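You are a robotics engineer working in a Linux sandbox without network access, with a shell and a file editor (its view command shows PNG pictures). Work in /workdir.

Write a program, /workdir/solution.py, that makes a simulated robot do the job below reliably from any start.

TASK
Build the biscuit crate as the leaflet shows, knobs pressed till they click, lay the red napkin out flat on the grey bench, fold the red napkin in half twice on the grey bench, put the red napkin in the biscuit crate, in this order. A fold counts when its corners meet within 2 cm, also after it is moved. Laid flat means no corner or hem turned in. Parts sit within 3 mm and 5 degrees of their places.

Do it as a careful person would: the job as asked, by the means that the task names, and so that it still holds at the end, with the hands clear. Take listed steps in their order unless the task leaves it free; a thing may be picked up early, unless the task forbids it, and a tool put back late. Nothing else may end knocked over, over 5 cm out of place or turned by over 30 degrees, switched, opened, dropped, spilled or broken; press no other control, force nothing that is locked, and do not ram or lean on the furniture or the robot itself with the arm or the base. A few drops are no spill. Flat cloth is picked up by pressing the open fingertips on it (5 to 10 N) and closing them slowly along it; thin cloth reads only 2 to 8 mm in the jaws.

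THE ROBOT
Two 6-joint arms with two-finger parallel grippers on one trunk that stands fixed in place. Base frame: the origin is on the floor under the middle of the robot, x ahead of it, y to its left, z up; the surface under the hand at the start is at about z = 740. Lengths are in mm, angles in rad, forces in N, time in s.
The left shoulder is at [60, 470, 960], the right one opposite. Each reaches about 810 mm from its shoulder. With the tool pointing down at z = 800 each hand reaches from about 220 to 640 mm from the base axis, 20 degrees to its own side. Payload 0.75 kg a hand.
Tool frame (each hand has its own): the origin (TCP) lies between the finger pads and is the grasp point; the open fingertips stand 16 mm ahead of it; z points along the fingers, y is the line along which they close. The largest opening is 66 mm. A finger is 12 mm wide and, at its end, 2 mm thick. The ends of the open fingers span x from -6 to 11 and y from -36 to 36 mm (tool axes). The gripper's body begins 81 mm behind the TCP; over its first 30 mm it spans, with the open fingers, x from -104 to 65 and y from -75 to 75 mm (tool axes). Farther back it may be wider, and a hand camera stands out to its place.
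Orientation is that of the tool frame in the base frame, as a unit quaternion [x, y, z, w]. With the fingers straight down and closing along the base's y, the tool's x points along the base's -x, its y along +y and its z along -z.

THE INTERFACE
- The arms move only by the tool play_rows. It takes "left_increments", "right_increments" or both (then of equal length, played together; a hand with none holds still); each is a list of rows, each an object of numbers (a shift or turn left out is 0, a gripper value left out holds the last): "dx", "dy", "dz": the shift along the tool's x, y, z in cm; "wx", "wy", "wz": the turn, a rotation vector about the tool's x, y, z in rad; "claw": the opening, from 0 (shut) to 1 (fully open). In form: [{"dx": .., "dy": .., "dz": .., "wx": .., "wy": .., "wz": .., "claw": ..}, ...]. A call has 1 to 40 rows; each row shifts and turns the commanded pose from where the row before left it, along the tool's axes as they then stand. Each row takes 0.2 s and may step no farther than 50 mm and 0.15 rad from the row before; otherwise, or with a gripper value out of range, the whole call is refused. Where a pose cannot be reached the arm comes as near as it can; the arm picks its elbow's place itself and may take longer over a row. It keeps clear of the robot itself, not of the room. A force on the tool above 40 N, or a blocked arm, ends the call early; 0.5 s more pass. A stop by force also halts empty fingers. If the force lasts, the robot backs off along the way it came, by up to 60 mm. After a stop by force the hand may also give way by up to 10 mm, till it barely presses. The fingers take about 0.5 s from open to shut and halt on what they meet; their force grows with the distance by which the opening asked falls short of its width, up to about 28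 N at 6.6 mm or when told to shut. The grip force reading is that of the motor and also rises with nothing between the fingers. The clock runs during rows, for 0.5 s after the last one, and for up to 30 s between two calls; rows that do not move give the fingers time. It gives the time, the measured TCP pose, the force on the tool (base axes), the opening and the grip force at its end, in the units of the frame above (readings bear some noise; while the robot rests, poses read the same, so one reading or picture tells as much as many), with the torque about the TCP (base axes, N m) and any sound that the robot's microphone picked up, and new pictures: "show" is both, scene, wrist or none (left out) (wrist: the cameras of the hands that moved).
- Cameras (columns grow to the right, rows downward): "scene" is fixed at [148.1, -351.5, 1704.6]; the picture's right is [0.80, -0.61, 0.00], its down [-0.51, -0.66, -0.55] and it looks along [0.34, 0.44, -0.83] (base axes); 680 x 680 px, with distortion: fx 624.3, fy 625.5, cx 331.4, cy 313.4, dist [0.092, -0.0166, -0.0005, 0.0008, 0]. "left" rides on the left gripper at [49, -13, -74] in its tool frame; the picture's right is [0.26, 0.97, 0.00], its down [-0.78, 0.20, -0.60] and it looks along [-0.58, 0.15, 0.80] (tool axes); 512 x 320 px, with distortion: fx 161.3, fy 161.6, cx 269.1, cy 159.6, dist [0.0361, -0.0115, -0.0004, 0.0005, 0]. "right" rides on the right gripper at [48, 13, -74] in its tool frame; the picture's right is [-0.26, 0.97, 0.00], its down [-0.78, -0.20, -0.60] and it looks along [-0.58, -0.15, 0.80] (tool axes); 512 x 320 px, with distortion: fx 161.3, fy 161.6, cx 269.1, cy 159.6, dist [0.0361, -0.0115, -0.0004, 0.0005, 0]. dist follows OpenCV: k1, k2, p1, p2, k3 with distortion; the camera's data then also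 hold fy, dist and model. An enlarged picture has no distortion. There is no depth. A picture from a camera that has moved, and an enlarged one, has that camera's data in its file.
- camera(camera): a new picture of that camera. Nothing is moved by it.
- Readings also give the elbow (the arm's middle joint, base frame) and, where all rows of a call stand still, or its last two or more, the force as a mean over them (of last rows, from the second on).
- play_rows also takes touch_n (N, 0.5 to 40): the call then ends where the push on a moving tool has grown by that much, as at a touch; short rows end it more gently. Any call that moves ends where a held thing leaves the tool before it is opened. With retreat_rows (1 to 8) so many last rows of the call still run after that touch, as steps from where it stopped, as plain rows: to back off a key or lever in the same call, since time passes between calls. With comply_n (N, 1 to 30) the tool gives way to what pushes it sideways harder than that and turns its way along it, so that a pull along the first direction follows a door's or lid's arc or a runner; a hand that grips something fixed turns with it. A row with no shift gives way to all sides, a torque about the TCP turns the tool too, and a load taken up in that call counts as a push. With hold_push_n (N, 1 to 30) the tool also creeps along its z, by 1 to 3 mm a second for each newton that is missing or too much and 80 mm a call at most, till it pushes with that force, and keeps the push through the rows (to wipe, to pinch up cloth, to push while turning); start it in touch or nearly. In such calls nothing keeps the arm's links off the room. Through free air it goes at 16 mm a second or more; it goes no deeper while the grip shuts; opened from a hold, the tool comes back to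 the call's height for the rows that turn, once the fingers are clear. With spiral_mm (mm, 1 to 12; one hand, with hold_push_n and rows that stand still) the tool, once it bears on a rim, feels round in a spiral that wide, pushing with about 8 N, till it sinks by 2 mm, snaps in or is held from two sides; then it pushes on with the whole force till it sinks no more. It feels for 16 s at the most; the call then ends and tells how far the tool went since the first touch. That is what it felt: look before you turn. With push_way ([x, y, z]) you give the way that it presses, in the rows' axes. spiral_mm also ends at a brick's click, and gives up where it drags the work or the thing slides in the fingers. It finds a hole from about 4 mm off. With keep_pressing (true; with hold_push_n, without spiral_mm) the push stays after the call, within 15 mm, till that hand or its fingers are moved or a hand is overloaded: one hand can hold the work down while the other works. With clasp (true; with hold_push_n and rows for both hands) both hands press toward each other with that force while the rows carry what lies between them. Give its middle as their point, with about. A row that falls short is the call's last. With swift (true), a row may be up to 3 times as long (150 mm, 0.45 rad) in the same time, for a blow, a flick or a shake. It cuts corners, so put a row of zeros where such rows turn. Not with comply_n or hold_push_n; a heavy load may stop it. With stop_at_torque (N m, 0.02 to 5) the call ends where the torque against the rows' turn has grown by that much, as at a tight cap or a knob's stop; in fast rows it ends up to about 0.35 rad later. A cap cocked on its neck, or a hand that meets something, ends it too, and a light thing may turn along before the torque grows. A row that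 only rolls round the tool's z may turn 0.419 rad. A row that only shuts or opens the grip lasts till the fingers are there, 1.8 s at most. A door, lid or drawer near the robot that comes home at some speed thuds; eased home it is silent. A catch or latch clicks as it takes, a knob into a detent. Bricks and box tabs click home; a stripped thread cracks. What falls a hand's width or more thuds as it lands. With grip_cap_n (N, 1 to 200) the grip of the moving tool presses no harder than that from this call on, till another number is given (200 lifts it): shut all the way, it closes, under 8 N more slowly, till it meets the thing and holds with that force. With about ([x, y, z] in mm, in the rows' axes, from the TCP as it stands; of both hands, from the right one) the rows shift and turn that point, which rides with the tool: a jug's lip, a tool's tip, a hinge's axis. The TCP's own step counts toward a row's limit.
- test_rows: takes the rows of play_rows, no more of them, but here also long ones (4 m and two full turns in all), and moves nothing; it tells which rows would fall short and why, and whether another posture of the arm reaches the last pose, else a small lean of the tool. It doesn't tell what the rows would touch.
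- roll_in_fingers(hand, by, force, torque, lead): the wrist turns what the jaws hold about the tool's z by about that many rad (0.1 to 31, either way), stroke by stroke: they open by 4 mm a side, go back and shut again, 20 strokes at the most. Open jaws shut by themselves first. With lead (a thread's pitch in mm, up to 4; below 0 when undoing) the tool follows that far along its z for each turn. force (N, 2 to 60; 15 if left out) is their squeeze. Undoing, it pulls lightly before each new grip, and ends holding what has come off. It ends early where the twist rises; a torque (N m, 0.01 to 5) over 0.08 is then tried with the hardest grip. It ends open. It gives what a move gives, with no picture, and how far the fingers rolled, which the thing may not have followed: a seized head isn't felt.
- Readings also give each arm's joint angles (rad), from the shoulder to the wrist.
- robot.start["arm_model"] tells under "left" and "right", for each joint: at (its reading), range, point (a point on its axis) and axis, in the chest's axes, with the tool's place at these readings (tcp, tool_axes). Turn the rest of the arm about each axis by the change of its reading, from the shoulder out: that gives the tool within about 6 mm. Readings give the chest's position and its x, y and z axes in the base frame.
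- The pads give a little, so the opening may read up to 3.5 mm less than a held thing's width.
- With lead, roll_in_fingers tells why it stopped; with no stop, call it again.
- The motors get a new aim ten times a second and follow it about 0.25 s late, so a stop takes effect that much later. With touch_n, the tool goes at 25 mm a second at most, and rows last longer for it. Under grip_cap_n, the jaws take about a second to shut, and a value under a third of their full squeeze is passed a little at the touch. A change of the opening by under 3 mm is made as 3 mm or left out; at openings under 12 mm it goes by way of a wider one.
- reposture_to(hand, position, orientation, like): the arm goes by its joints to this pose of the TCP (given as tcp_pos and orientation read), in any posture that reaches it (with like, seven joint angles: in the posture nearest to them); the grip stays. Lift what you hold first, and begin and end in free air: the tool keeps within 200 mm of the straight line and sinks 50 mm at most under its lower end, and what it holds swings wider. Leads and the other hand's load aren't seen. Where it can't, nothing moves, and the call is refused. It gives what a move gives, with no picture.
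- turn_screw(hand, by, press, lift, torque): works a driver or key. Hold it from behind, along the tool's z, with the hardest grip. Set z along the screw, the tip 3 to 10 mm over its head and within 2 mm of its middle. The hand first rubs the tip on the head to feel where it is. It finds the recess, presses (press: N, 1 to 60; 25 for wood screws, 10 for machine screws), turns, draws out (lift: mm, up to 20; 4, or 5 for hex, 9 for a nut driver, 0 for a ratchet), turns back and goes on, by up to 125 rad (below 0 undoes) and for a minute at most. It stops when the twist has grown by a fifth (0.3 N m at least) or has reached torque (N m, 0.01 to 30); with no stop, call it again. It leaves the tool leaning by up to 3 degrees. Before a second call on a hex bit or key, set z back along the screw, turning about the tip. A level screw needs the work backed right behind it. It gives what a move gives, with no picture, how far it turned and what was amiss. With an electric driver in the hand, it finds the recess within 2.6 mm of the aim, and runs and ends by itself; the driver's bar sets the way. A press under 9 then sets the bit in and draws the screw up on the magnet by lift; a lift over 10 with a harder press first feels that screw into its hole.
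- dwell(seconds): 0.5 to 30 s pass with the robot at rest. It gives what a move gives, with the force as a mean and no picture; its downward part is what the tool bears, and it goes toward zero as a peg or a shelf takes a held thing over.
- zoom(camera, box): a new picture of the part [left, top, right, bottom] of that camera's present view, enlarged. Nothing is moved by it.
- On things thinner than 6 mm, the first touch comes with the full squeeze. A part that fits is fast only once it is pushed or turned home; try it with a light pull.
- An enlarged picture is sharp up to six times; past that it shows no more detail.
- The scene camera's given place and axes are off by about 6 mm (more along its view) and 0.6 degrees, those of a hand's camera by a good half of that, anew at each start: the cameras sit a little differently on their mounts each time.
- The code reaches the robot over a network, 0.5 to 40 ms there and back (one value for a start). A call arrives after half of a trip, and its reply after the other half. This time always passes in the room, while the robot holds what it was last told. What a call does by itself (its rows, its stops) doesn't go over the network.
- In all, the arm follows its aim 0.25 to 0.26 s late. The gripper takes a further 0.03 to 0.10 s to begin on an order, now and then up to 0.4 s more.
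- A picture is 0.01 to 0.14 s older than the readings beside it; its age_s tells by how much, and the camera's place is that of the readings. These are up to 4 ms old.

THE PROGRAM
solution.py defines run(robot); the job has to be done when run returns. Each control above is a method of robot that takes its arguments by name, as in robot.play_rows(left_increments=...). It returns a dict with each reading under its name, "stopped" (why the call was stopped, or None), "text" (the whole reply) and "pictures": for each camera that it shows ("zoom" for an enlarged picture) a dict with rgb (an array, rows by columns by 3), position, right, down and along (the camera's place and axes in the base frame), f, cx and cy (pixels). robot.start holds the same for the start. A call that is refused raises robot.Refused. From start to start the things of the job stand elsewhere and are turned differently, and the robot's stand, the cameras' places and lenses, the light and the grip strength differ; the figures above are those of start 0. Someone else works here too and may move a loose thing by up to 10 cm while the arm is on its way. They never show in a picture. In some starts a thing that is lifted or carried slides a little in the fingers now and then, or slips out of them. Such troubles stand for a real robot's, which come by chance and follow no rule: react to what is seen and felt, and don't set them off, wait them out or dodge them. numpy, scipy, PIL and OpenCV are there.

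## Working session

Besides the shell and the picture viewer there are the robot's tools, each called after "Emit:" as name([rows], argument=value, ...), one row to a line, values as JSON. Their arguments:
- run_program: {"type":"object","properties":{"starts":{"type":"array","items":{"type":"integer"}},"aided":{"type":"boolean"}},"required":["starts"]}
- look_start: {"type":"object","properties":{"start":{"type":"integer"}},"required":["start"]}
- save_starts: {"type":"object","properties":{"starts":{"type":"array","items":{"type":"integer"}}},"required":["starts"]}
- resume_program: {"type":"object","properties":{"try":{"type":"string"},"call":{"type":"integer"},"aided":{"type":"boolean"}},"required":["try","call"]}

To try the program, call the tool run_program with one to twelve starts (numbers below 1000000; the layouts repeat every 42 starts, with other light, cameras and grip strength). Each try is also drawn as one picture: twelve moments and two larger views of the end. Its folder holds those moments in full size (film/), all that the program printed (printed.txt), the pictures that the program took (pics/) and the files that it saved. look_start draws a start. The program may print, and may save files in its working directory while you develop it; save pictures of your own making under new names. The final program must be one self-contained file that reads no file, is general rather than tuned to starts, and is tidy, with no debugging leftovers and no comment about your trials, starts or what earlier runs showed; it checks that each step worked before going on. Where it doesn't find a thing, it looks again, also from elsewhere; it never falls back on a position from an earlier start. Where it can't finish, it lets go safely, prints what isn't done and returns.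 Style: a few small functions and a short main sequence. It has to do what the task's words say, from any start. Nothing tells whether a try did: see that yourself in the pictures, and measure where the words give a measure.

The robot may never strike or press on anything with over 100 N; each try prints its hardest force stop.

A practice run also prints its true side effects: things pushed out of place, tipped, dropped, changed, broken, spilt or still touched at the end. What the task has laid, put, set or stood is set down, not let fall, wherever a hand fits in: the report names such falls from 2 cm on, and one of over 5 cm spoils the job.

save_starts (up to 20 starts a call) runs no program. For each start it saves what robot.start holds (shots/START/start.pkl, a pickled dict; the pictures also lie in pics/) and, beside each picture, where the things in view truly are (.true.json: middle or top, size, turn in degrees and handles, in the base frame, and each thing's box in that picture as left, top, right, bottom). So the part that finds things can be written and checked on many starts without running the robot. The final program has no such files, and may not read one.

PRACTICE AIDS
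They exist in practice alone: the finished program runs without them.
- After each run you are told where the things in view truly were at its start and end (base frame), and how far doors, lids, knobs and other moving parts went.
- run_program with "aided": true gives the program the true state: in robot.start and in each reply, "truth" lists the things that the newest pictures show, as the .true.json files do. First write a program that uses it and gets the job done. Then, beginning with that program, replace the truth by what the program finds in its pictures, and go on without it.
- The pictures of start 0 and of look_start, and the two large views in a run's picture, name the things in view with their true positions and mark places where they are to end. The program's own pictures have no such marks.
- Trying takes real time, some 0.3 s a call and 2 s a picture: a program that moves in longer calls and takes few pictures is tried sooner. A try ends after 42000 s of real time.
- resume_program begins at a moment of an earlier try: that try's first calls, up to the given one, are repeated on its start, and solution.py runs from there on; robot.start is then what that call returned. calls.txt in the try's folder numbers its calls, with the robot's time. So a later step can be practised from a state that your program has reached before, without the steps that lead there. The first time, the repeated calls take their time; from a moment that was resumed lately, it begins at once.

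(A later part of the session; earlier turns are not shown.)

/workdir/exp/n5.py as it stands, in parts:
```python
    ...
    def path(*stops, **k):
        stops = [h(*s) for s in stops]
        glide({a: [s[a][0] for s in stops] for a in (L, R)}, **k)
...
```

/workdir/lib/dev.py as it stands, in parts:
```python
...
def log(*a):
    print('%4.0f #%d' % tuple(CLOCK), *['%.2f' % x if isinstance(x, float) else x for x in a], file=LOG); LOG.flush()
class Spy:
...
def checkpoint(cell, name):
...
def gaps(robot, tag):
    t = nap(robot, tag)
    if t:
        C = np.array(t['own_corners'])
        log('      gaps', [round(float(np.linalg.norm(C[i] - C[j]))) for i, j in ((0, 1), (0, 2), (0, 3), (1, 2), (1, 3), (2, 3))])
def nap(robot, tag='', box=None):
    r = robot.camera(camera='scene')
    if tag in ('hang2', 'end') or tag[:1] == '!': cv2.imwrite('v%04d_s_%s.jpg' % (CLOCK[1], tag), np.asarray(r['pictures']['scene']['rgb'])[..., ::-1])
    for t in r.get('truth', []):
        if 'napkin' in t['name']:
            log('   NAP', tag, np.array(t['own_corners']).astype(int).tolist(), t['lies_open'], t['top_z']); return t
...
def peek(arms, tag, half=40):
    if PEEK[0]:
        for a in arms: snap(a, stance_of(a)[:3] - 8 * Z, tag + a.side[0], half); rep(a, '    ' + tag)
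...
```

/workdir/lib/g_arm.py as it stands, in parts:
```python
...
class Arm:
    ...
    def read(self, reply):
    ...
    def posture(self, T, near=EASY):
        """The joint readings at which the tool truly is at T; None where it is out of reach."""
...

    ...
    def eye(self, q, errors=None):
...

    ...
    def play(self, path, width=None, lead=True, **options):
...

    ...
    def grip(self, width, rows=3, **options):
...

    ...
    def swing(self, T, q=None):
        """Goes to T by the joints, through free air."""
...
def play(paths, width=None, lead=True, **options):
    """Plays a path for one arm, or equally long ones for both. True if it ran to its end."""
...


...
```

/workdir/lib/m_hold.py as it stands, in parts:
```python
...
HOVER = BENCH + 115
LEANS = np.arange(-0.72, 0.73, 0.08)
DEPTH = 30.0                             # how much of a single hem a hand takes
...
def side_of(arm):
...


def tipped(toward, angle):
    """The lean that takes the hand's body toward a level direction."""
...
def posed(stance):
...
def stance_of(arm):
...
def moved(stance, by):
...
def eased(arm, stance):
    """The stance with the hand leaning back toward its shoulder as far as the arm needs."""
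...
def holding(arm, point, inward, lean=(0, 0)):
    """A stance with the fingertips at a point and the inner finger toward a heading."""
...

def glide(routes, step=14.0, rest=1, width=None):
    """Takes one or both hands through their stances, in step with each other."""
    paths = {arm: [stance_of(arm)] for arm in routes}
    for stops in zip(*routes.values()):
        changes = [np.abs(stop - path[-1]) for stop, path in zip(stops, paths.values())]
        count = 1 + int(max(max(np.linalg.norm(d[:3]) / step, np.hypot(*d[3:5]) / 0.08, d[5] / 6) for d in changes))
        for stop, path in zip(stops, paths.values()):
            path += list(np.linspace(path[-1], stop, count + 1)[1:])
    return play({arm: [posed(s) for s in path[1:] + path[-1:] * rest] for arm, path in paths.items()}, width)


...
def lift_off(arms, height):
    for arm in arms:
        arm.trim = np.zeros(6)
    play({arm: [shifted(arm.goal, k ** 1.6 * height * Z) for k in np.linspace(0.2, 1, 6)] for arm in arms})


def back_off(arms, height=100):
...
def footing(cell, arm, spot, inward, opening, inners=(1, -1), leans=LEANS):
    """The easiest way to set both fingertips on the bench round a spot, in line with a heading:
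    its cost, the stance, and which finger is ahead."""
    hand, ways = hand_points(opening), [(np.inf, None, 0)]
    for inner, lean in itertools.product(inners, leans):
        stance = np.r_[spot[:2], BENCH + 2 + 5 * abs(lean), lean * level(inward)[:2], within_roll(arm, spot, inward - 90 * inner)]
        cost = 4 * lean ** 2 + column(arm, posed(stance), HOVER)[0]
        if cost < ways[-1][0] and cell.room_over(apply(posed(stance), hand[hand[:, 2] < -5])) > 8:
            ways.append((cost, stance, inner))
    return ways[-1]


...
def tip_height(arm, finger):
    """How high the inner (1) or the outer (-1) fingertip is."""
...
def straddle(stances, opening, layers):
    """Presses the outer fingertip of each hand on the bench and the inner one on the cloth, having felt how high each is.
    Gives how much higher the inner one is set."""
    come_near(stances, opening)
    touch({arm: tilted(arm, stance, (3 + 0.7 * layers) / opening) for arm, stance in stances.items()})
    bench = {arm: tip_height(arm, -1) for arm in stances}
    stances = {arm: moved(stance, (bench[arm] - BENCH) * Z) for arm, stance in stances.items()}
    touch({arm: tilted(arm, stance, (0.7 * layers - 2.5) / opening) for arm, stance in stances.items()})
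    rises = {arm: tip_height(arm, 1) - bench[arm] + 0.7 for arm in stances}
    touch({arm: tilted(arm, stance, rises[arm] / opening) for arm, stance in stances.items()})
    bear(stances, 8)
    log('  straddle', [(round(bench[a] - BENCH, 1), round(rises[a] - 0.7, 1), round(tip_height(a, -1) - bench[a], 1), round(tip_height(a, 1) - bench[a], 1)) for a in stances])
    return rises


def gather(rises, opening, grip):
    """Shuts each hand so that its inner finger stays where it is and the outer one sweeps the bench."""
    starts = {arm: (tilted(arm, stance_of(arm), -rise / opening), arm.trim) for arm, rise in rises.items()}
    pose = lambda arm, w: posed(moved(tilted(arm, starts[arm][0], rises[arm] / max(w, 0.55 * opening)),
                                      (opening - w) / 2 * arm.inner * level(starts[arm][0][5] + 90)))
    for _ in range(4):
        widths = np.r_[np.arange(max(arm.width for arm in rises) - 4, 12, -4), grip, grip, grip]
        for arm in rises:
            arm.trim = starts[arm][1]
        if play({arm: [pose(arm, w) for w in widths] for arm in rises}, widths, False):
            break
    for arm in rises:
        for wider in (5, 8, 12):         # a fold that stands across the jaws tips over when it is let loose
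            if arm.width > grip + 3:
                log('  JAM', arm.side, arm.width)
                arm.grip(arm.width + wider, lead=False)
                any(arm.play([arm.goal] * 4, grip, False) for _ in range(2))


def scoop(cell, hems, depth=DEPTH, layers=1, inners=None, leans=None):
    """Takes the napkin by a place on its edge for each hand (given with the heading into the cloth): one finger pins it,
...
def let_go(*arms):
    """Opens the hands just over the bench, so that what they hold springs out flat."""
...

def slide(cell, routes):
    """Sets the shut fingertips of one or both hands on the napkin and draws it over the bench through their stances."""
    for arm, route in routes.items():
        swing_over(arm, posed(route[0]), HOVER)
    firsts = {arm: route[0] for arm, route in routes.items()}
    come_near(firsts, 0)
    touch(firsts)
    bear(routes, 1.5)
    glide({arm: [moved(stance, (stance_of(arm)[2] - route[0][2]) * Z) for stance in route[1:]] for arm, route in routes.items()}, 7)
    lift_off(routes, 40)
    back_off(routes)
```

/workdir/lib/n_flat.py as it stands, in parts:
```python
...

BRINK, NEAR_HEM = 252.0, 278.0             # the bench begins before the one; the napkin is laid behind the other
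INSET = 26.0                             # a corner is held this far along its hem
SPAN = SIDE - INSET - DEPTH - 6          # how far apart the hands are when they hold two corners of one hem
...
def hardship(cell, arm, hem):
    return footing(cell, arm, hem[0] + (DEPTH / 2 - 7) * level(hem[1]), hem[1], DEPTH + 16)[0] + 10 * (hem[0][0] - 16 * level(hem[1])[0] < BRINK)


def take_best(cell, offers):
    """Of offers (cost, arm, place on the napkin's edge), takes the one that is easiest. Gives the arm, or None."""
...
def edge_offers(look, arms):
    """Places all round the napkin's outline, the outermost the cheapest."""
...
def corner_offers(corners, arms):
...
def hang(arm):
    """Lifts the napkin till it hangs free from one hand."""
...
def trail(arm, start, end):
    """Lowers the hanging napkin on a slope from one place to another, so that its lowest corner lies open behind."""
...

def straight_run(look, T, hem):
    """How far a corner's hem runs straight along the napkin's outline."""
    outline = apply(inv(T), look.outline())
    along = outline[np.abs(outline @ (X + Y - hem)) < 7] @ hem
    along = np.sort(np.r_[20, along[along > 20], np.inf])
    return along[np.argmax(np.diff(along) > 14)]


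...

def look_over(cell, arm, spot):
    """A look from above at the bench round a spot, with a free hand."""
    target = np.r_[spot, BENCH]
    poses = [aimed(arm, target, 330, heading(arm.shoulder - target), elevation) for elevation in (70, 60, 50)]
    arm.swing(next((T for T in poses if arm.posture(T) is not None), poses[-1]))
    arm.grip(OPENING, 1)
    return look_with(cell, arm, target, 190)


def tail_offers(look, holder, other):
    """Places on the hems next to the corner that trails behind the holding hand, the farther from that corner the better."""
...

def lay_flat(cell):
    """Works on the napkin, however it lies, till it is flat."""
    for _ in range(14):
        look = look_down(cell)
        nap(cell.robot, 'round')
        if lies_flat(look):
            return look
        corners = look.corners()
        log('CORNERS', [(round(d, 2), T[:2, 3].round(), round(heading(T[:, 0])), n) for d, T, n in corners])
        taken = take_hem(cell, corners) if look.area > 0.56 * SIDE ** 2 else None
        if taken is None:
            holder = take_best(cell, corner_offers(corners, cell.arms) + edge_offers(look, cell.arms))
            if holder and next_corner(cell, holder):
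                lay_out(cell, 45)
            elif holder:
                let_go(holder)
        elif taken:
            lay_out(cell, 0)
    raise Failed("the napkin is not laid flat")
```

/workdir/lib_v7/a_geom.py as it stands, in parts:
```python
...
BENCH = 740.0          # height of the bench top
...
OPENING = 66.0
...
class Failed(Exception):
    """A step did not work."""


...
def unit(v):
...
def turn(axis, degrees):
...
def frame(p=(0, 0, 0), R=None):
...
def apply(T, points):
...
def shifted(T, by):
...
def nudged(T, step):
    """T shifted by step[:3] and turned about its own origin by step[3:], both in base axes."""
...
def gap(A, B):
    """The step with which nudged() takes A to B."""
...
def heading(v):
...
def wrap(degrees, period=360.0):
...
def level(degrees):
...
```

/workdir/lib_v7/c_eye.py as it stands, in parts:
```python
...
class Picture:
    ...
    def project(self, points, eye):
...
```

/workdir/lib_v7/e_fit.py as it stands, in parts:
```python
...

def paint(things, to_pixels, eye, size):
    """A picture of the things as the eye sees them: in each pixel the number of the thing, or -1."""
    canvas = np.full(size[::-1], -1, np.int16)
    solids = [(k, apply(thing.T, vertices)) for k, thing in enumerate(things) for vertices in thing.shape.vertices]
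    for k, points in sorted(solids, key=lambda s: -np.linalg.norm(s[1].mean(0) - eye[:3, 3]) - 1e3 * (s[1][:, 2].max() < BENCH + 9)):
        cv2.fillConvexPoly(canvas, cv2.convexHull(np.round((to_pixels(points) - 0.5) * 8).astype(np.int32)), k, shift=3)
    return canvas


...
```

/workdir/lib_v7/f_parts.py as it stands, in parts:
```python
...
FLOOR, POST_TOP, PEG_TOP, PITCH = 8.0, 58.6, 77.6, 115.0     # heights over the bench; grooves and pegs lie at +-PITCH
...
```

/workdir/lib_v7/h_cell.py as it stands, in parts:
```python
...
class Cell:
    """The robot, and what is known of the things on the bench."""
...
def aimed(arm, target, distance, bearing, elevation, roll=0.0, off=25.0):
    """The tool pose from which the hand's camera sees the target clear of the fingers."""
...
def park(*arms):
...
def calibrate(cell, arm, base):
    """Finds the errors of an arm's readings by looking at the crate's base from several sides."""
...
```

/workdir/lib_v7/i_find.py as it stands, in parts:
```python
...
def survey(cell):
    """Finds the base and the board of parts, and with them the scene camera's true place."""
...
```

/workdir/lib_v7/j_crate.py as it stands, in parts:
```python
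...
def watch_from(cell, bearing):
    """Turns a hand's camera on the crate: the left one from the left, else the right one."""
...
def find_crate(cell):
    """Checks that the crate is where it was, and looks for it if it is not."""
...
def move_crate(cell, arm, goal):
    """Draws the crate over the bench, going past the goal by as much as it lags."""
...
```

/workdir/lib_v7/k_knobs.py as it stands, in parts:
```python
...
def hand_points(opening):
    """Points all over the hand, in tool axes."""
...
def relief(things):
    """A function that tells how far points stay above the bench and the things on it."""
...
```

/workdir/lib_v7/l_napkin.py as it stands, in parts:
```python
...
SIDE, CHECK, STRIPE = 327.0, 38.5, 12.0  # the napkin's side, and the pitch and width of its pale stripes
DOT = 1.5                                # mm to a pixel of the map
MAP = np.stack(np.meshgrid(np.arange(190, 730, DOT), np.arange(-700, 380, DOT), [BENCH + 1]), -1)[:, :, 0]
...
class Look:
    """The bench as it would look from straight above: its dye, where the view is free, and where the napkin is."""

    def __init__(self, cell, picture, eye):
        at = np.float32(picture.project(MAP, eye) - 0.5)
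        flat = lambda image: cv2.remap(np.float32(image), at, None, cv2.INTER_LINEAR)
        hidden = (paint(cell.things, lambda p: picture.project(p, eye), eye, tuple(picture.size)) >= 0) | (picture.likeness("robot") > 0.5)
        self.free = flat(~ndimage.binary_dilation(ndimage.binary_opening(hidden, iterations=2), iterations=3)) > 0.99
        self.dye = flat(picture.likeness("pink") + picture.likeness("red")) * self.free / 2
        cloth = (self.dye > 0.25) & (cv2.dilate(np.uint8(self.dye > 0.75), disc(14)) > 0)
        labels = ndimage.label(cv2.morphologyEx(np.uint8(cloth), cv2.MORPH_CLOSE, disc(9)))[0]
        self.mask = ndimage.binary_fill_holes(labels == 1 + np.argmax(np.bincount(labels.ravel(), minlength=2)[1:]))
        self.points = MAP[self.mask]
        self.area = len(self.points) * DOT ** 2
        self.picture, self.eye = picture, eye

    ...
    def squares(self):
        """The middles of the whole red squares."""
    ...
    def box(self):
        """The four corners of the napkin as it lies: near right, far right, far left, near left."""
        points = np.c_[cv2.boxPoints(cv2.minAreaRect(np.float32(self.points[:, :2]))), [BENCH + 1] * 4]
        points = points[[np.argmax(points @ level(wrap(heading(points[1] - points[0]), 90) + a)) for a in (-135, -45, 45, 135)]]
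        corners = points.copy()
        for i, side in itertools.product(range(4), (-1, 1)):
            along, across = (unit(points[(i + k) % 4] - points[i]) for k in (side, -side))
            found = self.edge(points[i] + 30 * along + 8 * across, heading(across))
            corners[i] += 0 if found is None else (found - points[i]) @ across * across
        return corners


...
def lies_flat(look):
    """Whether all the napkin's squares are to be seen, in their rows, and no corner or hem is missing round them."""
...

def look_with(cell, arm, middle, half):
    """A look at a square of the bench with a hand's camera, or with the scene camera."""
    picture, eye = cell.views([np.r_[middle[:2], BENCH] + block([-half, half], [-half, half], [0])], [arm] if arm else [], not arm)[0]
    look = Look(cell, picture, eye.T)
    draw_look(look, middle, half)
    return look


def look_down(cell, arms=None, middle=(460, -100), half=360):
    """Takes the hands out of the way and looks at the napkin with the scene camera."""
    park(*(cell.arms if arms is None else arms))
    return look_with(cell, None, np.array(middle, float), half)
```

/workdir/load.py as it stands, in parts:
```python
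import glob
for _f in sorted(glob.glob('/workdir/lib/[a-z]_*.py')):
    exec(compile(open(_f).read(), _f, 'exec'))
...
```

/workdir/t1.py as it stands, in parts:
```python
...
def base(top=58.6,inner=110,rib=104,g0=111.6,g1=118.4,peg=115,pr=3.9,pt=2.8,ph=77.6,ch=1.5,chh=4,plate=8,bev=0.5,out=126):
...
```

View /workdir/tmp/m.jpg

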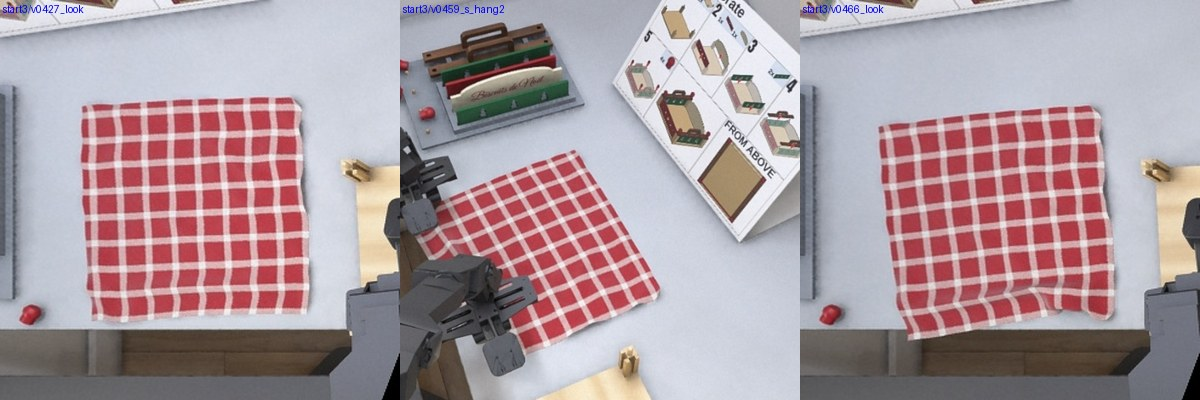

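```bash
cd /workdir && ls runs/083_start3/film; grep -o "STOP.*" runs/083_start3/log.txt | head -2; python3 show.py 520 runs/083_start3/film/*0[5-8]* runs/083_start3/v0459_s_hang2.jpg; python3 - <<'EOF'
import pickle
d=pickle.load(open('/workdir/runs/039_start3/flat.pkl','rb'))['start']
print({k:v for k,v in d.items() if k not in('pictures','arm_model','text','truth')})
print(d['text'][-1500:])
EOF
```

```text
00_0s.png
01_38s.png
02_62s.png
03_106s.png
04_151s.png
05_191s.png
06_274s.png
07_341s.png
08_480s.png
09_615s.png
10_660s.png
11_679s.png
STOP play_rows stopped in row 11 (left hand): the force on the tool passed its limit at 40 N (the readings are from after the stop) (hand on the robot's body); the c
STOP play_rows stopped in row 10 (left hand): the force on the tool passed its limit at 40 N (the readings are from after the stop) (hand on the robot's body); the c
(1352, 2600)
{'stopped': None, 'clock': 0.0, 'left_tcp_pos': [367.3, 199.5, 1026.8], 'left_orientation': [0.0, 1.0, 0.003, -0.005], 'left_wrist_force': [-0.6, 0.5, -0.3], 'left_torque': [-0.03, 0.04, 0.0], 'left_width': 66.0, 'left_grasp_force': 0.1, 'left_joint angles': [0.721, 0.182, 0.0, 1.45, 0.002, 1.524, 0.719], 'left_elbow': [144.9, 396.0, 1244.1], 'right_tcp_pos': [347.4, -68.5, 1000.7], 'right_orientation': [0.0, 1.0, -0.005, -0.004], 'right_wrist_force': [0.3, -0.3, 0.3], 'right_torque': [-0.01, 0.03, -0.01], 'right_width': 66.0, 'right_grasp_force': 0.0, 'right_joint angles': [0.949, 0.503, 0.0, 1.049, 0.0, 1.606, 0.948], 'right_elbow': [174.0, -310.1, 1194.0], 'chest position': [-0.0, -0.1, 959.9], 'chest axes': [[1.0, 0.0, 0.0], [0.0, 1.0, 0.0], [0.0, 0.0, 1.0]]}
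clock: 0.0
left_tcp_pos: [367.3, 199.5, 1026.8]
left_orientation: [0.0, 1.0, 0.003, -0.005]
left_wrist_force: [-0.6, 0.5, -0.3]
left_torque: [-0.03, 0.04, 0.0]
left_width: 66.0
left_grasp_force: 0.1
left_joint angles: [0.721, 0.182, 0.0, 1.45, 0.002, 1.524, 0.719]
left_elbow: [144.9, 396.0, 1244.1]
right_tcp_pos: [347.4, -68.5, 1000.7]
right_orientation: [0.0, 1.0, -0.005, -0.004]
right_wrist_force: [0.3, -0.3, 0.3]
right_torque: [-0.01, 0.03, -0.01]
right_width: 66.0
right_grasp_force: 0.0
right_joint angles: [0.949, 0.503, 0.0, 1.049, 0.0, 1.606, 0.948]
right_elbow: [174.0, -310.1, 1194.0]
chest position: [-0.0, -0.1, 959.9]
chest axes: [[1.0, 0.0, 0.0], [0.0, 1.0, 0.0], [0.0, 0.0, 1.0]]
```

View /workdir/tmp/m.jpg

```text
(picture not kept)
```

```bash
cd /workdir && ls runs/083_start3/pics | tail -22 | tr '\n' ' '; python3 - <<'EOF'
import cv2,glob,numpy as np
a=cv2.imread('runs/083_start3/film/10_660s.png'); print(a.shape)
h,w=a.shape[:2]; x0=(w-h)//2
a=cv2.resize(a[int(h*.2):int(h*.85),x0:x0+int(h*.55)],None,fx=700/(h*.65),fy=700/(h*.65),interpolation=cv2.INTER_CUBIC)
b=cv2.imread('start0/pics/000_left.png'); c=cv2.imread('start0/pics/000_right.png')
bc=np.vstack([b,c]); bc=cv2.resize(bc,(int(bc.shape[1]*a.shape[0]/bc.shape[0]),a.shape[0]))
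cv2.imwrite('tmp/m.jpg',np.hstack([a,bc]))
EOF
```

```text
473_scene.json 473_scene.png 474_zoom.json 474_zoom.png 475_scene.json 475_scene.png 479_zoom.json 479_zoom.png 480_zoom.json 480_zoom.png 504_scene.json 504_scene.png 507_scene.json 507_scene.png 514_zoom.json 514_zoom.png 515_scene.json 515_scene.png 519_zoom.json 519_zoom.png 520_zoom.json 520_zoom.png (400, 640, 3)
```

View /workdir/tmp/m.jpg

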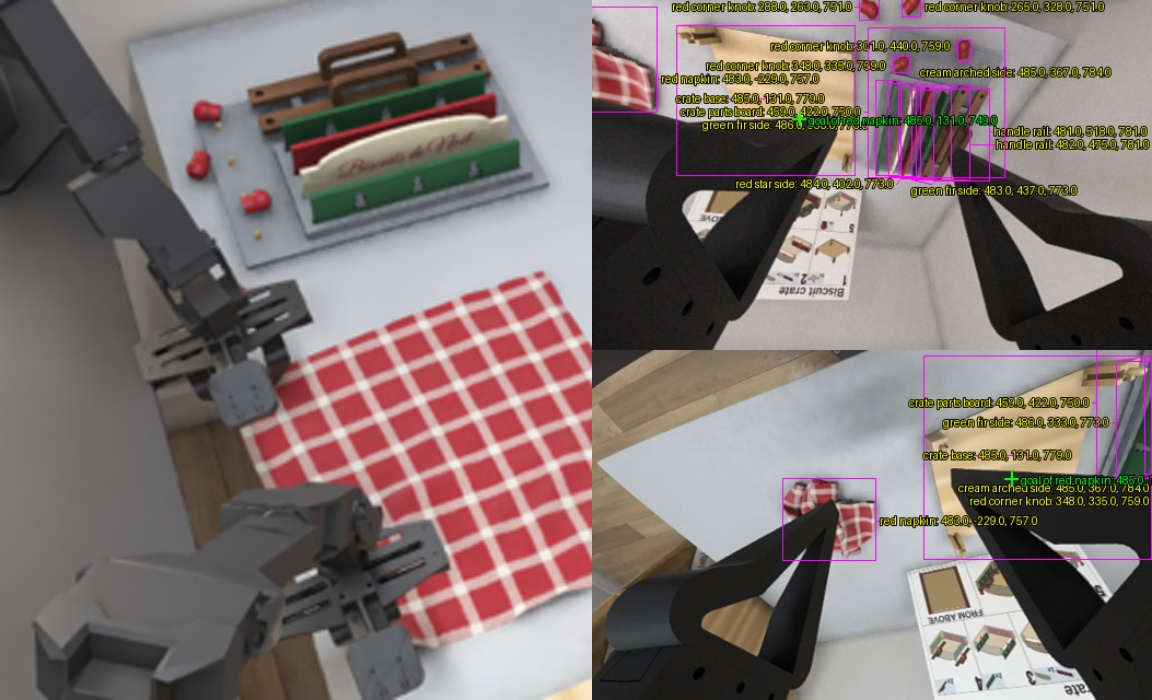

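```bash
cd /workdir && python3 - <<'EOF'
def sub(p, *pairs):
    p='/workdir/lib/'+p; s=open(p).read()
    for a,b in pairs:
        assert s.count(a)==1, (p,a,s.count(a))
        s=s.replace(a,b)
    open(p,'w').write(s)
sub('a_geom.py', ('''    """A step did not work."""
''','''    """A step did not work."""
'''))
sub('m_hold.py',
('''LEANS = np''','''BRINK = 258.0                            # fingertips are set down beyond this, clear of the bench's edge
LEANS = np'''),
('''    return play({arm: [posed(s) for s in path[1:] + path[-1:] * rest] for arm, path in paths.items()}, width)
''','''    paths = {arm: [posed(s) for s in path[1:] + path[-1:] * rest] for arm, path in paths.items()}
    while not play(paths, width):
        arm = unblocked(paths)
        done = np.argmin([np.linalg.norm(gap(arm.pose, T)[:3]) for T in paths[arm]])
        paths = {arm: path[done:] for arm, path in paths.items()}
'''),
('''def glide(''','''def unblocked(arms):
    """After a stop: cloth that shifts in the fingers is no reason to break off, but anything else is."""
    arm = next(iter(arms))
    if "left the tool" not in arm.stopped:
        raise Failed("a hand has met something")
    return arm


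def glide('''),
('''    play({arm: [shifted(arm.goal, k ** 1.6 * height * Z) for k in np.linspace(0.2, 1, 6)] for arm in arms})
''','''    glide({arm: [moved(stance_of(arm), k ** 1.6 * height * Z) for k in np.linspace(0.2, 1, 6)] for arm in arms}, rest=0)
'''),
('''    hand, ways = hand_points(opening), [(np.inf, None, 0)]
    for inner, lean in itertools.product(inners, leans):''','''    hand, ways = hand_points(opening), [(np.inf, None, 0)]
    for inner, lean in itertools.product(inners, leans if spot[0] - abs(level(inward)[0]) * opening / 2 > BRINK else ()):'''),
('''widths, False):
            break
''','''widths, False):
            break
        unblocked(rises)
'''),
('''[(round(bench[a] - BENCH, 1), round(rises[a] - 0.7, 1), round(tip_height(a, -1) - bench[a], 1), round(tip_height(a, 1) - bench[a], 1)) for a in stances])''',
 '''*[np.array([bench[a] - BENCH, rises[a] - 0.7, tip_height(a, -1) - bench[a], tip_height(a, 1) - bench[a]]) for a in stances])'''),
('''def slide(cell, routes):''','''def slide(routes):'''),
)
sub('n_flat.py',
('''BRINK, NEAR_HEM = 252.0, 278.0             # the bench begins before the one; the napkin is laid behind the other
''','''NEAR_HEM = 292.0                         # the napkin is laid out from here
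'''),
(''', DEPTH + 16)[0] + 10 * (hem[0][0] - 16 * level(hem[1])[0] < BRINK)''',''', DEPTH + 16)[0]'''),
('''        if lies_flat(look):
            return look''','''        if lies_flat(look) and in_place(look.box()):
            return'''),
('''def lay_flat(cell):''','''def in_place(corners):
    """Whether the napkin lies square to the robot, with its near corners where the hands can take them."""
    near = corners[[0, 3]]
    return np.all(np.abs(near[:, 0] - NEAR_HEM - 10) < 27) and abs(near[:, 1].mean()) < 55


def lay_flat(cell):'''),
('''        look = look_down(cell)
        nap(cell.robot, 'round')''','''        look = find_napkin(cell)
        nap(cell.robot, 'round')'''),
('''def look_over(cell, arm, spot):
    """A look from above at the bench round a spot, with a free hand."""
    target = np.r_[spot, BENCH]
    poses = [aimed(arm, target, 330, heading(arm.shoulder - target), elevation) for elevation in (70, 60, 50)]
    arm.swing(next((T for T in poses if arm.posture(T) is not None), poses[-1]))
    arm.grip(OPENING, 1)
    return look_with(cell, arm, target, 190)


''',''),
('''def straight_run(''','''def put_aside(cell):
    """Sees to it that the napkin is out of the crate's way, at the far right of the bench."""
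    for _ in range(8):
        look = find_napkin(cell)
        nap(cell.robot, 'aside'); log('in lane', np.sum(look.points[:, 0] < 535) * DOT ** 2, look.area)
        if np.sum(look.points[:, 0] < 535) * DOT ** 2 < 300:
            return
        arm = take_best(cell, corner_offers(look.corners(), [cell.right]) + edge_offers(look, [cell.right]))
        if arm:
            hang(arm)
            trail(arm, (640, -170), (660, -480))
            let_go(arm)
    raise Failed("the napkin is in the crate's way")


def straight_run('''),
)
sub('l_napkin.py',
('''    def __init__(self, cell, picture, eye):
        at = np.float32(picture.project(MAP, eye) - 0.5)''','''    def __init__(self, things, picture, eye, floor=0.0):
        at = np.float32(picture.project(MAP + floor * Z, eye) - 0.5)'''),
('paint(cell.things,','paint(things,'),
('''        points = points[[np.argmax(points @ level(wrap(heading(points[1] - points[0]), 90) + a)) for a in (-135, -45, 45, 135)]]
''','''        return self.trued(points[[np.argmax(points @ level(wrap(heading(points[1] - points[0]), 90) + a)) for a in (-135, -45, 45, 135)]])

    def trued(self, points):
        """Four rough corners, each moved on to the edges next to it where these are to be seen."""
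'''),
('''def look_with(cell, arm, middle, half):''','''def look_with(cell, arm, middle, half, floor=0.0):'''),
('''    look = Look(cell, picture, eye.T)''','''    look = Look([thing for thing in cell.things if thing is not cell.base or not floor], picture, eye.T, floor)'''),
('''def look_down(cell, arms=None, middle=(460, -100), half=360):
    """Takes the hands out of the way and looks at the napkin with the scene camera."""
    park(*(cell.arms if arms is None else arms))
    return look_with(cell, None, np.array(middle, float), half)
''','''def look_over(cell, arm, spot, half=190, floor=0.0):
    """A look from above with a free hand."""
    target = np.r_[spot[:2], BENCH]
    poses = [aimed(arm, target, 140 + half, heading(arm.shoulder - target), elevation) for elevation in (75, 65, 55, 45)]
    arm.swing(next((T for T in poses if arm.posture(T) is not None), poses[-1]))
    arm.grip(OPENING, 1)
    return look_with(cell, arm, target, half, floor)


def find_napkin(cell, middle=(460, -100), half=360):
    """Takes the hands out of the way and looks for the napkin: with the scene camera, then with each hand."""
    cell.room_over = relief(cell.things)
    for arm, spot in ((None, middle), (cell.right, (560, -400)), (cell.left, (480, 100))):
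        park(*cell.arms)
        look = look_over(cell, arm, spot, 260) if arm else look_with(cell, None, spot, half)
        if look.area > 0.1 * SIDE ** 2:
            return look
    raise Failed("the napkin is not to be seen")
'''),
)
EOF
cat > lib/o_fold.py <<'EOF'


# ---------------------------------------------------------------- folding the napkin and putting it in

STRIP_AT = frame([NEAR_HEM + SIDE / 2, 15, BENCH + 1], turn(Z, -90))     # x points from the crease to the hems
CRATE_ASIDE = frame([380, -415, BENCH], turn(Z, -3))


def neat(look, layers):
    """Whether the napkin lies as one rectangle of the size that so many layers make, with nothing standing out or missing."""
    corners = look.box()
    sides = np.sort(np.linalg.norm(corners - np.roll(corners, 1, axis=0), axis=1))
    wanted = SIDE / np.array([2, 2, layers / 2, layers / 2])
    log('NEAT', layers, sides - wanted, 'fill', look.area / (sides[:2].mean() * sides[2:].mean()), 'squares', len(look.squares()))
    return np.all(np.abs(sides - wanted - 3) < 14) and look.area > 0.9 * sides[:2].mean() * sides[2:].mean()


def laid_corners(cell, layers):
    """The corners of the napkin, which has to lie flat or neatly folded."""
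    look = find_napkin(cell, (450, 0), 270)
    gaps(cell.robot, 'laid%d' % layers)
    if not (neat(look, layers) if layers > 1 else lies_flat(look)):
        raise Failed("the napkin is not neatly folded")
    return look.box()


def fold_over(cell, corners, layers):
    """Brings the napkin's near end over on to its far end. False if the hands get no hold."""
    left, right = cell.arms
    depth, insets, inners, leans = (DEPTH, (26, 26), (1, 1), (0, 0)) if layers == 1 else (48, (20, 28), (-1, 1), (-0.5, 0))
    inners, leans, across = dict(zip(cell.arms, inners)), dict(zip(cell.arms, leans)), unit(corners[3] - corners[0])
    spots = {left: corners[3] - insets[0] * across, right: corners[0] + insets[1] * across}
    if not scoop(cell, {arm: (spot, heading(across) - 90) for arm, spot in spots.items()}, depth, layers, inners, leans):
        return False
    gaps(cell.robot, 'scooped')
    far_right, far_left = look_with(cell, None, corners[1:3].mean(0), 200).trued(corners)[1:3]
    across = unit(far_left - far_right)
    inward, radius = heading(across) - 90, SIDE / 2 - depth - 5
    log('far', far_right, far_left)
    ends = {right: far_right + (insets[1] + 1.5) * across}
    ends[left] = ends[right] + (np.linalg.norm(spots[left] - spots[right]) - 3) * across
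    arc = [(SIDE / 2 + radius * np.cos(a), radius * np.sin(a)) for a in np.radians([35, 65, 92, 122, 148])] + [(depth + 10, 30)]
    glide({arm: [holding(arm, end - back * level(inward) + up * Z, inward, leans[arm] * level(inward)[:2]) for back, up in arc]
           for arm, end in ends.items()}, 12, 2)
    gaps(cell.robot, 'over'); peek(cell.arms, 'over')
    let_go(*cell.arms)
    return True


def turn_strip(cell, corners):
    """Turns the once folded napkin on the bench till one of its ends is toward the robot and its hems are on the right."""
    sides = corners - np.roll(corners, 1, axis=0)
    start = frame(corners.mean(0), turn(Z, wrap(heading(max(sides, key=np.linalg.norm)) + 135, 180) - 45))
    poses = [nudged(start, k * gap(start, STRIP_AT)) @ np.diag([1, 1 + 0.02 * k, 1, 1]) for k in np.linspace(0, 1, 10)]
    slide({arm: [eased(arm, np.r_[apply(T, spot)[:2], BENCH + 3, tipped(side_of(arm) * Y, 0.28), yaw + heading(T[:, 0])]) for T in poses]
           for arm, spot, yaw in ((cell.left, (0, 110, 0), 90), (cell.right, (-30, -120, 0), 45))})


def fold(cell, layers):
    for _ in range(5):
        corners = laid_corners(cell, layers)
        if layers == 2 and not (in_place(corners) and np.linalg.norm(corners[3] - corners[0]) < 0.7 * SIDE):
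            turn_strip(cell, corners)
        elif fold_over(cell, corners, layers):
            return
    raise Failed("the napkin is not folded")


def take_folded(cell):
    """Takes the folded napkin by the place where its four corners meet, having drawn it to where the hand can stand upright there."""
    arm = cell.right
    for _ in range(5):
        corners = laid_corners(cell, 4)
        inward, by = heading(corners[3] - corners[1]), [490, -115, BENCH + 1] - corners[1]
        if np.linalg.norm(by) > 50:
            lead = max(corners, key=lambda corner: corner @ by)
            first = holding(arm, lead + 42 * unit(corners.mean(0) - lead) + 3 * Z, heading(lead - arm.shoulder) + 90 * arm.inner)
            slide({arm: [first, eased(arm, moved(first, by))]})
        elif scoop(cell, {arm: (corners[1], inward)}, 54, 4, {arm: 1}, {arm: 0}):
            gaps(cell.robot, 'scooped')
            look_with(cell, arm, stance_of(arm)[:3], 125)
            now = stance_of(arm)[:3]
            return glide({arm: [holding(arm, now + along * level(inward) + up * Z, inward) for along, up in ((25, 60), (110, 180), (120, 290))]}, 12)
    raise Failed("the folded napkin is not taken up")


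def put_in(cell):
    """Lays the hanging napkin down from one corner of the crate toward the opposite one."""
    arm = cell.right

    def route(*stops):
        diagonal = cell.base.T @ frame(FLOOR * Z, turn(Z, 135))
        return {arm: [holding(arm, apply(diagonal, [along, 0, up]), heading(diagonal[:, 0])) for along, up in stops]}

    take_folded(cell)
    gaps(cell.robot, 'hang')
    glide(route((70, 320)))
    watch_from(cell, 100)
    find_crate(cell)
    glide(route((70, 320), (100, 215)), 10, 3)
    glide(route((100, 190), (55, 145), (0, 92), (-42, 50), (-58, 26)), 8, 2)
    gaps(cell.robot, 'laid')
    any(arm.play([arm.goal] * 3, 60) for _ in range(2))
    back_off([arm], 180)
    look = look_over(cell, arm, cell.base.T[:3, 3], 150, FLOOR + 3)
    gaps(cell.robot, 'in')
    if not neat(look, 4):
        raise Failed("the napkin does not lie folded in the crate")
EOF
cat > exp/w1.py <<'EOF'


def run(robot):
    robot = Spy(robot)
    cell = Cell(robot); L, R = cell.arms
    park(R); park(L)
    parts = survey(cell)
    calibrate(cell, L, cell.base); park(L); calibrate(cell, R, cell.base)
    try:
        put_aside(cell); checkpoint(cell, 'aside')
        watch_from(cell, 130)
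        move_crate(cell, R, frame([385, 0, BENCH], turn(Z, -3)))
        move_crate(cell, R, CRATE_ASIDE); checkpoint(cell, 'swapped')
        cloth(cell)
    except Failed as e:
        log('FAILED', e); print('FAILED', e)


def cloth(cell, first=0):
    for k, step in list(enumerate((lambda: lay_flat(cell), lambda: fold(cell, 1), lambda: fold(cell, 2), lambda: put_in(cell))))[first:]:
        log('==== step', k); step(); checkpoint(cell, 'step%d' % k)
    park(*cell.arms)
EOF
./mk.sh exp/w1.py
```

```text
(no output)
```

Emit:
run_program(starts=[1,5], aided=true)

```text
start 1: the program ran to its end; ended at 308 s after 246 calls; force stops 1, the hardest at 42 N; side effects: napkin is still touched; picture: runs/084_start1/film.png
truly, at the start (base frame, mm): crate base middle [428.0, 26.0, 779.0], turned -88.0 degrees; green fir side middle [484.0, 419.0, 773.0], turned 4.0 degrees; red star side middle [487.0, 384.0, 773.0], turned 4.0 degrees; cream arched side middle [490.0, 350.0, 784.0], turned 4.0 degrees; green fir side middle [492.0, 315.0, 773.0], turned 4.0 degrees; handle rail middle [478.0, 500.0, 781.0], turned 4.0 degrees; handle rail middle [482.0, 457.0, 781.0], turned 4.0 degrees; red corner knob middle [303.0, 522.0, 751.0], turned 95.0 degrees; red corner knob middle [303.0, 435.0, 759.0], turned 140.0 degrees; red corner knob middle [284.0, 374.0, 751.0], turned 58.0 degrees; red corner knob middle [369.0, 271.0, 752.0], turned -51.0 degrees; red napkin middle [483.0, -229.0, 757.0], its own corners [[441.0, -255.0, 740.0], [388.0, -229.0, 757.0], [434.0, -199.0, 771.0], [572.0, -304.0, 741.0]], 25% lying open; grey bench top [645.0, 30.0, 740.0], turned 90.0 degrees; biscuit crate top [428.0, 26.0, 749.0], turned -88.0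 degrees; crate parts board middle [461.0, 403.0, 750.0], turned -86.0 degrees
truly, at the end (base frame, mm): crate base middle [386.0, -423.0, 779.0], turned -94.0 degrees; green fir side middle [484.0, 419.0, 773.0], turned 4.0 degrees; red star side middle [487.0, 384.0, 773.0], turned 4.0 degrees; cream arched side middle [490.0, 350.0, 784.0], turned 4.0 degrees; green fir side middle [492.0, 315.0, 773.0], turned 4.0 degrees; handle rail middle [478.0, 500.0, 781.0], turned 4.0 degrees; handle rail middle [482.0, 457.0, 781.0], turned 4.0 degrees; red corner knob middle [303.0, 522.0, 751.0], turned 95.0 degrees; red corner knob middle [303.0, 435.0, 759.0], turned 140.0 degrees; red corner knob middle [284.0, 374.0, 751.0], turned 58.0 degrees; red corner knob middle [369.0, 271.0, 752.0], turned -51.0 degrees; red napkin middle [532.0, -67.0, 764.0], its own corners [[400.0, -70.0, 741.0], [587.0, -209.0, 858.0], [426.0, -101.0, 741.0], [464.0, 118.0, 741.0]], 39% lying open; grey bench top [645.0, 30.0, 740.0], turned 90.0 degrees; biscuit crate top [386.0, -423.0, 749.0], turned -94.0 degrees; biscuit crate leaflet middle [792.0, 115.0, 873.0], turned -90.0 degrees; crate parts board middle [461.0, 403.0, 750.0], turned -86.0 degrees
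FAILED a hand has met something

start 5: the program ran to its end; ended at 150 s after 163 calls; force stops 0; side effects: none; picture: runs/084_start5/film.png
truly, at the start (base frame, mm): crate base middle [435.0, 98.0, 779.0], turned -83.0 degrees; green fir side middle [469.0, 404.0, 773.0], turned 3.0 degrees; red star side middle [471.0, 369.0, 773.0], turned 3.0 degrees; cream arched side middle [473.0, 334.0, 784.0], turned 3.0 degrees; green fir side middle [475.0, 299.0, 773.0], turned 3.0 degrees; handle rail middle [465.0, 485.0, 781.0], turned 3.0 degrees; handle rail middle [467.0, 442.0, 781.0], turned 3.0 degrees; red corner knob middle [309.0, 509.0, 751.0], turned 95.0 degrees; red corner knob middle [305.0, 441.0, 759.0], turned -124.0 degrees; red corner knob middle [259.0, 345.0, 751.0], turned 161.0 degrees; red corner knob middle [330.0, 303.0, 759.0], turned -12.0 degrees; red napkin middle [483.0, -229.0, 757.0], its own corners [[441.0, -255.0, 740.0], [388.0, -229.0, 757.0], [434.0, -199.0, 771.0], [572.0, -304.0, 741.0]], 25% lying open; grey bench top [645.0, 30.0, 740.0], turned 90.0 degrees; biscuit crate top [435.0, 98.0, 749.0], turned -83.0 degrees; crate parts board middle [445.0, 387.0, 750.0], turned -87.0 degrees; biscuit crate leaflet middle [765.0, 154.0, 873.0], turned -85.0 degrees
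truly, at the end (base frame, mm): crate base middle [352.0, -345.0, 779.0], turned -63.0 degrees; green fir side middle [469.0, 404.0, 773.0], turned 3.0 degrees; red star side middle [471.0, 369.0, 773.0], turned 3.0 degrees; cream arched side middle [473.0, 334.0, 784.0], turned 3.0 degrees; green fir side middle [475.0, 299.0, 773.0], turned 3.0 degrees; handle rail middle [465.0, 485.0, 781.0], turned 3.0 degrees; handle rail middle [467.0, 442.0, 781.0], turned 3.0 degrees; red corner knob middle [309.0, 509.0, 751.0], turned 95.0 degrees; red corner knob middle [305.0, 441.0, 759.0], turned -124.0 degrees; red corner knob middle [259.0, 345.0, 751.0], turned 161.0 degrees; red corner knob middle [330.0, 303.0, 759.0], turned -12.0 degrees; red napkin middle [676.0, -324.0, 752.0], its own corners [[665.0, -375.0, 741.0], [687.0, -151.0, 743.0], [719.0, -291.0, 741.0], [686.0, -504.0, 741.0]], 34% lying open; grey bench top [645.0, 30.0, 740.0], turned 90.0 degrees; biscuit crate top [352.0, -345.0, 749.0], turned -63.0 degrees; crate parts board middle [445.0, 387.0, 750.0], turned -87.0 degrees; goods board middle [675.0, -470.0, 459.0], turned -90.0 degrees
FAILED the crate is not to be seen
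```

```bash
cd /workdir; for d in $(ls -d runs/*|tail -2); do echo == $d; grep -vE "cal |plan|edges|errors" $d/log.txt | cut -c1-170 | sed 's/play_rows stopped in//; s/; the commanded.*//' | head -90; done
```

```text
== runs/084_start1
   3 #5 survey 0.94 0.70 [0.9, 0.99, 0.98, 0.97, 0.97, 0.83, 0.83, 0.0] [-3.2  3.  -6.7 -0.3 -0.7  0.4]
  51 #100    NAP aside [[441, -255, 740], [388, -229, 757], [434, -199, 771], [572, -304, 741]] 0.25 796.00
  51 #100 in lane 9261.00 12622.50
  51 #100 take best 0.33 right (array([ 490.1, -114.2,  741. ]), -112.00000000024805)
  62 #107    NAP aside [[441, -255, 740], [388, -229, 757], [434, -199, 771], [572, -304, 741]] 0.25 796.00
  62 #107 in lane 9247.50 12570.75
  62 #107 take best 0.17 right (array([ 456.3, -128.6,  741. ]), -22.000000000248047)
  83 #116   straddle [-1.5  1.2 -0.5  1.6]
  88 #118   SCOOPED 37.85 [3.1] [2.7] [5.0]
 124 #128    NAP aside [[753, -318, 741], [562, -413, 744], [655, -437, 796], [661, -329, 741]] 0.21 808.00
 124 #128 in lane 0.00 19460.25
 124 #128 CHECKPOINT aside
 126 #129 move [-36.5 -34.4  -5.4]
 129 #132 crate 0 0.83 [-0.  0.  0.]
 133 #134 post r p [311.9 -84.2 785.9] err [0.5 1.2 0.9] [ 0.  -0.1 -0. ] F [3.7 2.7 8.1] w 21.80
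 136 #136 crate 0 0.83 [-0.6  0.   0.1]
 136 #136   dragged [-4.  -2.1 -0.1] [ 8.7 11.4 -4.7]
 140 #140 crate 0 0.88 [-0.4 -0.3 -0. ]
 140 #140 move [-3.6 -1.7 -0.1]
 140 #140 move [  -8.6 -416.7   -0.1]
 143 #143 crate 0 0.86 [0.2 0.  0. ]
 147 #145 post r p [ 268.5 -106.6  786.4] err [0.4 0.6 1.4] [ 0.2  0.1 -0.2] F [ 1.7  1.7 10.9] w 21.60
 166 #149 crate 0 0.02 [1.1 0.8 0.7]
 166 #152 crate 1 0.37 [-2.1  3.7 -1.5]
 166 #152   dragged [ 42.  -47.1 -25.5] [-6.8  8.5  6.1]
 169 #153    STOP  row 7 (right hand): the held thing left the tool
 169 #154 crate 0 0.03 [0.  0.  0.3]
 169 #157 crate 1 0.47 [-2.4  4.2 -1.8]
 169 #157   dragged [ 39.  -41.4 -28.2] [-1.7 -0.5  0.9]
 173 #159 crate 0 0.04 [-0.9 -0.8 -0. ]
 173 #162 crate 1 0.47 [-2.9  6.  -1.8]
 173 #162   dragged [ 38.9 -41.4 -28.2] [-7.8  0.   3.5]
 177 #164 crate 0 0.07 [ 0.1 -0.4  0.9]
 177 #167 crate 1 0.46 [-5.2  7.2 -1.8]
 177 #167   dragged [ 38.9 -41.4 -28.2] [-9.3 -1.4  2. ]
 182 #171 crate 0 0.36 [-0.1  0.7 -0. ]
 182 #171 move [ 38.9 -42.  -28.1]
 186 #174 crate 0 0.37 [-0.   0.1 -0. ]
 190 #176 post r p [ 288.1 -527.4  786. ] err [ 2.3 -1.5  1. ] [-0.1 -0.7 -0.1] F [ 2.4 -1.   9.5] w 21.80
 193 #178 crate 0 0.04 [ 0.1  1.9 -0.7]
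 193 #181 crate 1 0.41 [-1.9  2.7 -1.5]
 193 #181   dragged [ 19.2 -19.4 -10.5] [ 7.2 -4.8 -6.5]
 195 #183 crate 0 0.05 [ 2.9  1.2 -0. ]
 195 #186 crate 1 0.50 [-1.3  5.  -1.8]
 195 #186   dragged [ 16.7 -23.9 -10.2] [ 3.8 -2.8 -0.5]
 198 #188 crate 0 0.08 [-1.6 -1.   0.1]
 198 #191 crate 1 0.48 [ 3.1  0.1 -3.8]
 198 #191   dragged [ -5.9 -12.4  -2.2] [-8.1  2.6  4.7]
 200 #193 crate 0 0.08 [ 2.8  3.  -1.6]
 200 #196 crate 1 0.46 [-0.8  3.5 -1.3]
 200 #196   dragged [-16.6   9.5   4.3] [ 8.6 -0.9 -5.8]
 205 #200 crate 0 0.32 [-0.2 -0.1 -0.3]
 205 #200 move [-16.4   9.6   4.6]
 208 #203 crate 0 0.33 [ 0.1 -0.2  0. ]
 212 #205 post r p [ 299.1 -294.1  786. ] err [1.5 1.5 1. ] [ 0.3 -0.4 -0.3] F [ 0.9 -0.8  8.5] w 21.80
 213 #207 crate 0 0.34 [ 0.6  0.3 -0.7]
 213 #207   dragged [-2.1  0.   0.7] [ 9.8  3.9 -6.6]
 217 #211 crate 0 0.35 [-0.6  0.5  0.1]
 217 #211 move [-1.5 -0.5  0.7]
 217 #211 CHECKPOINT swapped
 217 #211 ==== step 0
 221 #215    NAP round [[753, -318, 741], [562, -413, 744], [655, -437, 796], [661, -329, 741]] 0.21 808.00
 221 #215    squares 5 area 0.18
 221 #215 CORNERS [(0.2, array([ 694., -499.]), 64, np.int64(3))]
 221 #215 take best 2.75 right (array([ 561.8, -409.2,  741. ]), -8.437768470603345)
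 241 #224   straddle [-1.7  0.7 -0.5  0.7]
 246 #226    STOP  row 3 (right hand): the held thing left the tool
 247 #227   SCOOPED 33.60 [3.4] [1.9] [0.7]
 278 #233    NAP kite [[400, -69, 741], [586, -208, 861], [426, -100, 741], [455, 109, 741]] 0.39 872.00
 281 #236 runs [np.float64(63.75073398306873), np.float64(65.2232204530444)]
 281 #236 take best 3.99 left (array([509.2, 125.8, 741. ]), -80.00000000028007)
 306 #245   straddle [0.7 1.5 0.1 2.1]
 308 #246    STOP  row 8 (left hand): the force on the tool passed its limit at 42 N (the readings are from after the stop)
 308 #246 FAILED a hand has met something
== runs/084_start5
   4 #5 survey 0.89 0.61 [0.83, 0.96, 0.98, 0.97, 0.96, 0.54, 0.81, 0.0] [ -6.7 -16.    4.4   0.3  -0.2  -0. ]
  43 #86    NAP aside [[441, -255, 740], [388, -229, 757], [434, -199, 771], [572, -304, 741]] 0.25 796.00
  43 #86 in lane 9877.50 13731.75
  43 #86 take best 0.24 right (array([ 533.8, -308.2,  741. ]), 75.999999999924)
  62 #95   straddle [-4.1  1.  -0.   1.7]
  65 #96    STOP  row 11 (right hand): the held thing left the tool
  68 #98   SCOOPED 31.41 [2.1] [1.8] [1.3]
  92 #107    NAP aside [[665, -375, 741], [687, -151, 743], [719, -291, 741], [686, -504, 741]] 0.34 786.00
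  92 #107 in lane 0.00 37869.75
  92 #107 CHECKPOINT aside
  94 #108 move [-35.2 -88.5 -10. ]
  97 #111 crate 0 0.77 [ 0.7  0.2 -0.1]
 101 #113 post r p [319.1 -39.  784.6] err [-1.3  0.3 -0.4] [ 0.2 -0.1  0.2] F [0.8 0.9 8.9] w 21.60
 105 #115 crate 0 0.77 [-0.3  2.1  1.3]
 105 #115   dragged [ 3.4 -6.5 -1.3] [ 7.  12.7 -5.4]
 109 #119 crate 0 0.78 [-0.4 -0.5 -0.2]
 109 #119 move [ 3.8 -6.  -1.1]
 109 #119 move [  -1.2 -421.    -1.1]
 113 #122 crate 0 0.78 [ 0.   0.1 -0. ]
 117 #124 post r p [ 262.  -103.9  785.3] err [-0.4  1.   0.3] [ 0.3 -0.2 -0.2] F [-2.4 -5.5  6. ] w 21.60
 135 #127    STOP  row 3 (right hand): the held thing left the tool
 135 #128 crate 0 0.03 [-0.5  0.1 -0.4]
 135 #131 crate 1 0.57 [-1.9  0.   0.4]
 135 #131   dragged [ 41.  -60.1 -30.4] [0.3 0.3 1.1]
 139 #133 crate 0 0.04 [ 0.4  0.2 -0.5]
 139 #136 crate 1 0.60 [-3.4  2.8  0.5]
 139 #136   dragged [ 41.  -60.1 -30.5] [-7.9  0.1  2.9]
 144 #138 crate 0 0.04 [ 0.  -0.1  0.6]
 144 #141 crate 1 0.14 [-3.1  7.9 -2.1]
 144 #145 crate 2 0.05 [-0.5 -1.4  0.7]
 144 #149 crate 3 0.59 [ 1.  -1.5  0.5]
 144 #149   dragged [ 41.5 -59.8 -30.5] [-8.1 -1.   2.6]
 149 #151 crate 0 0.02 [-0.2  0.7 -0.2]
 149 #154 crate 1 0.08 [ 2.1 -2.4  0.9]
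 149 #158 crate 2 0.11 [-1.4  1.7 -0.8]
 149 #162 crate 3 0.23 [-1.   3.3  3.9]
 149 #163 FAILED the crate is not to be seen
```

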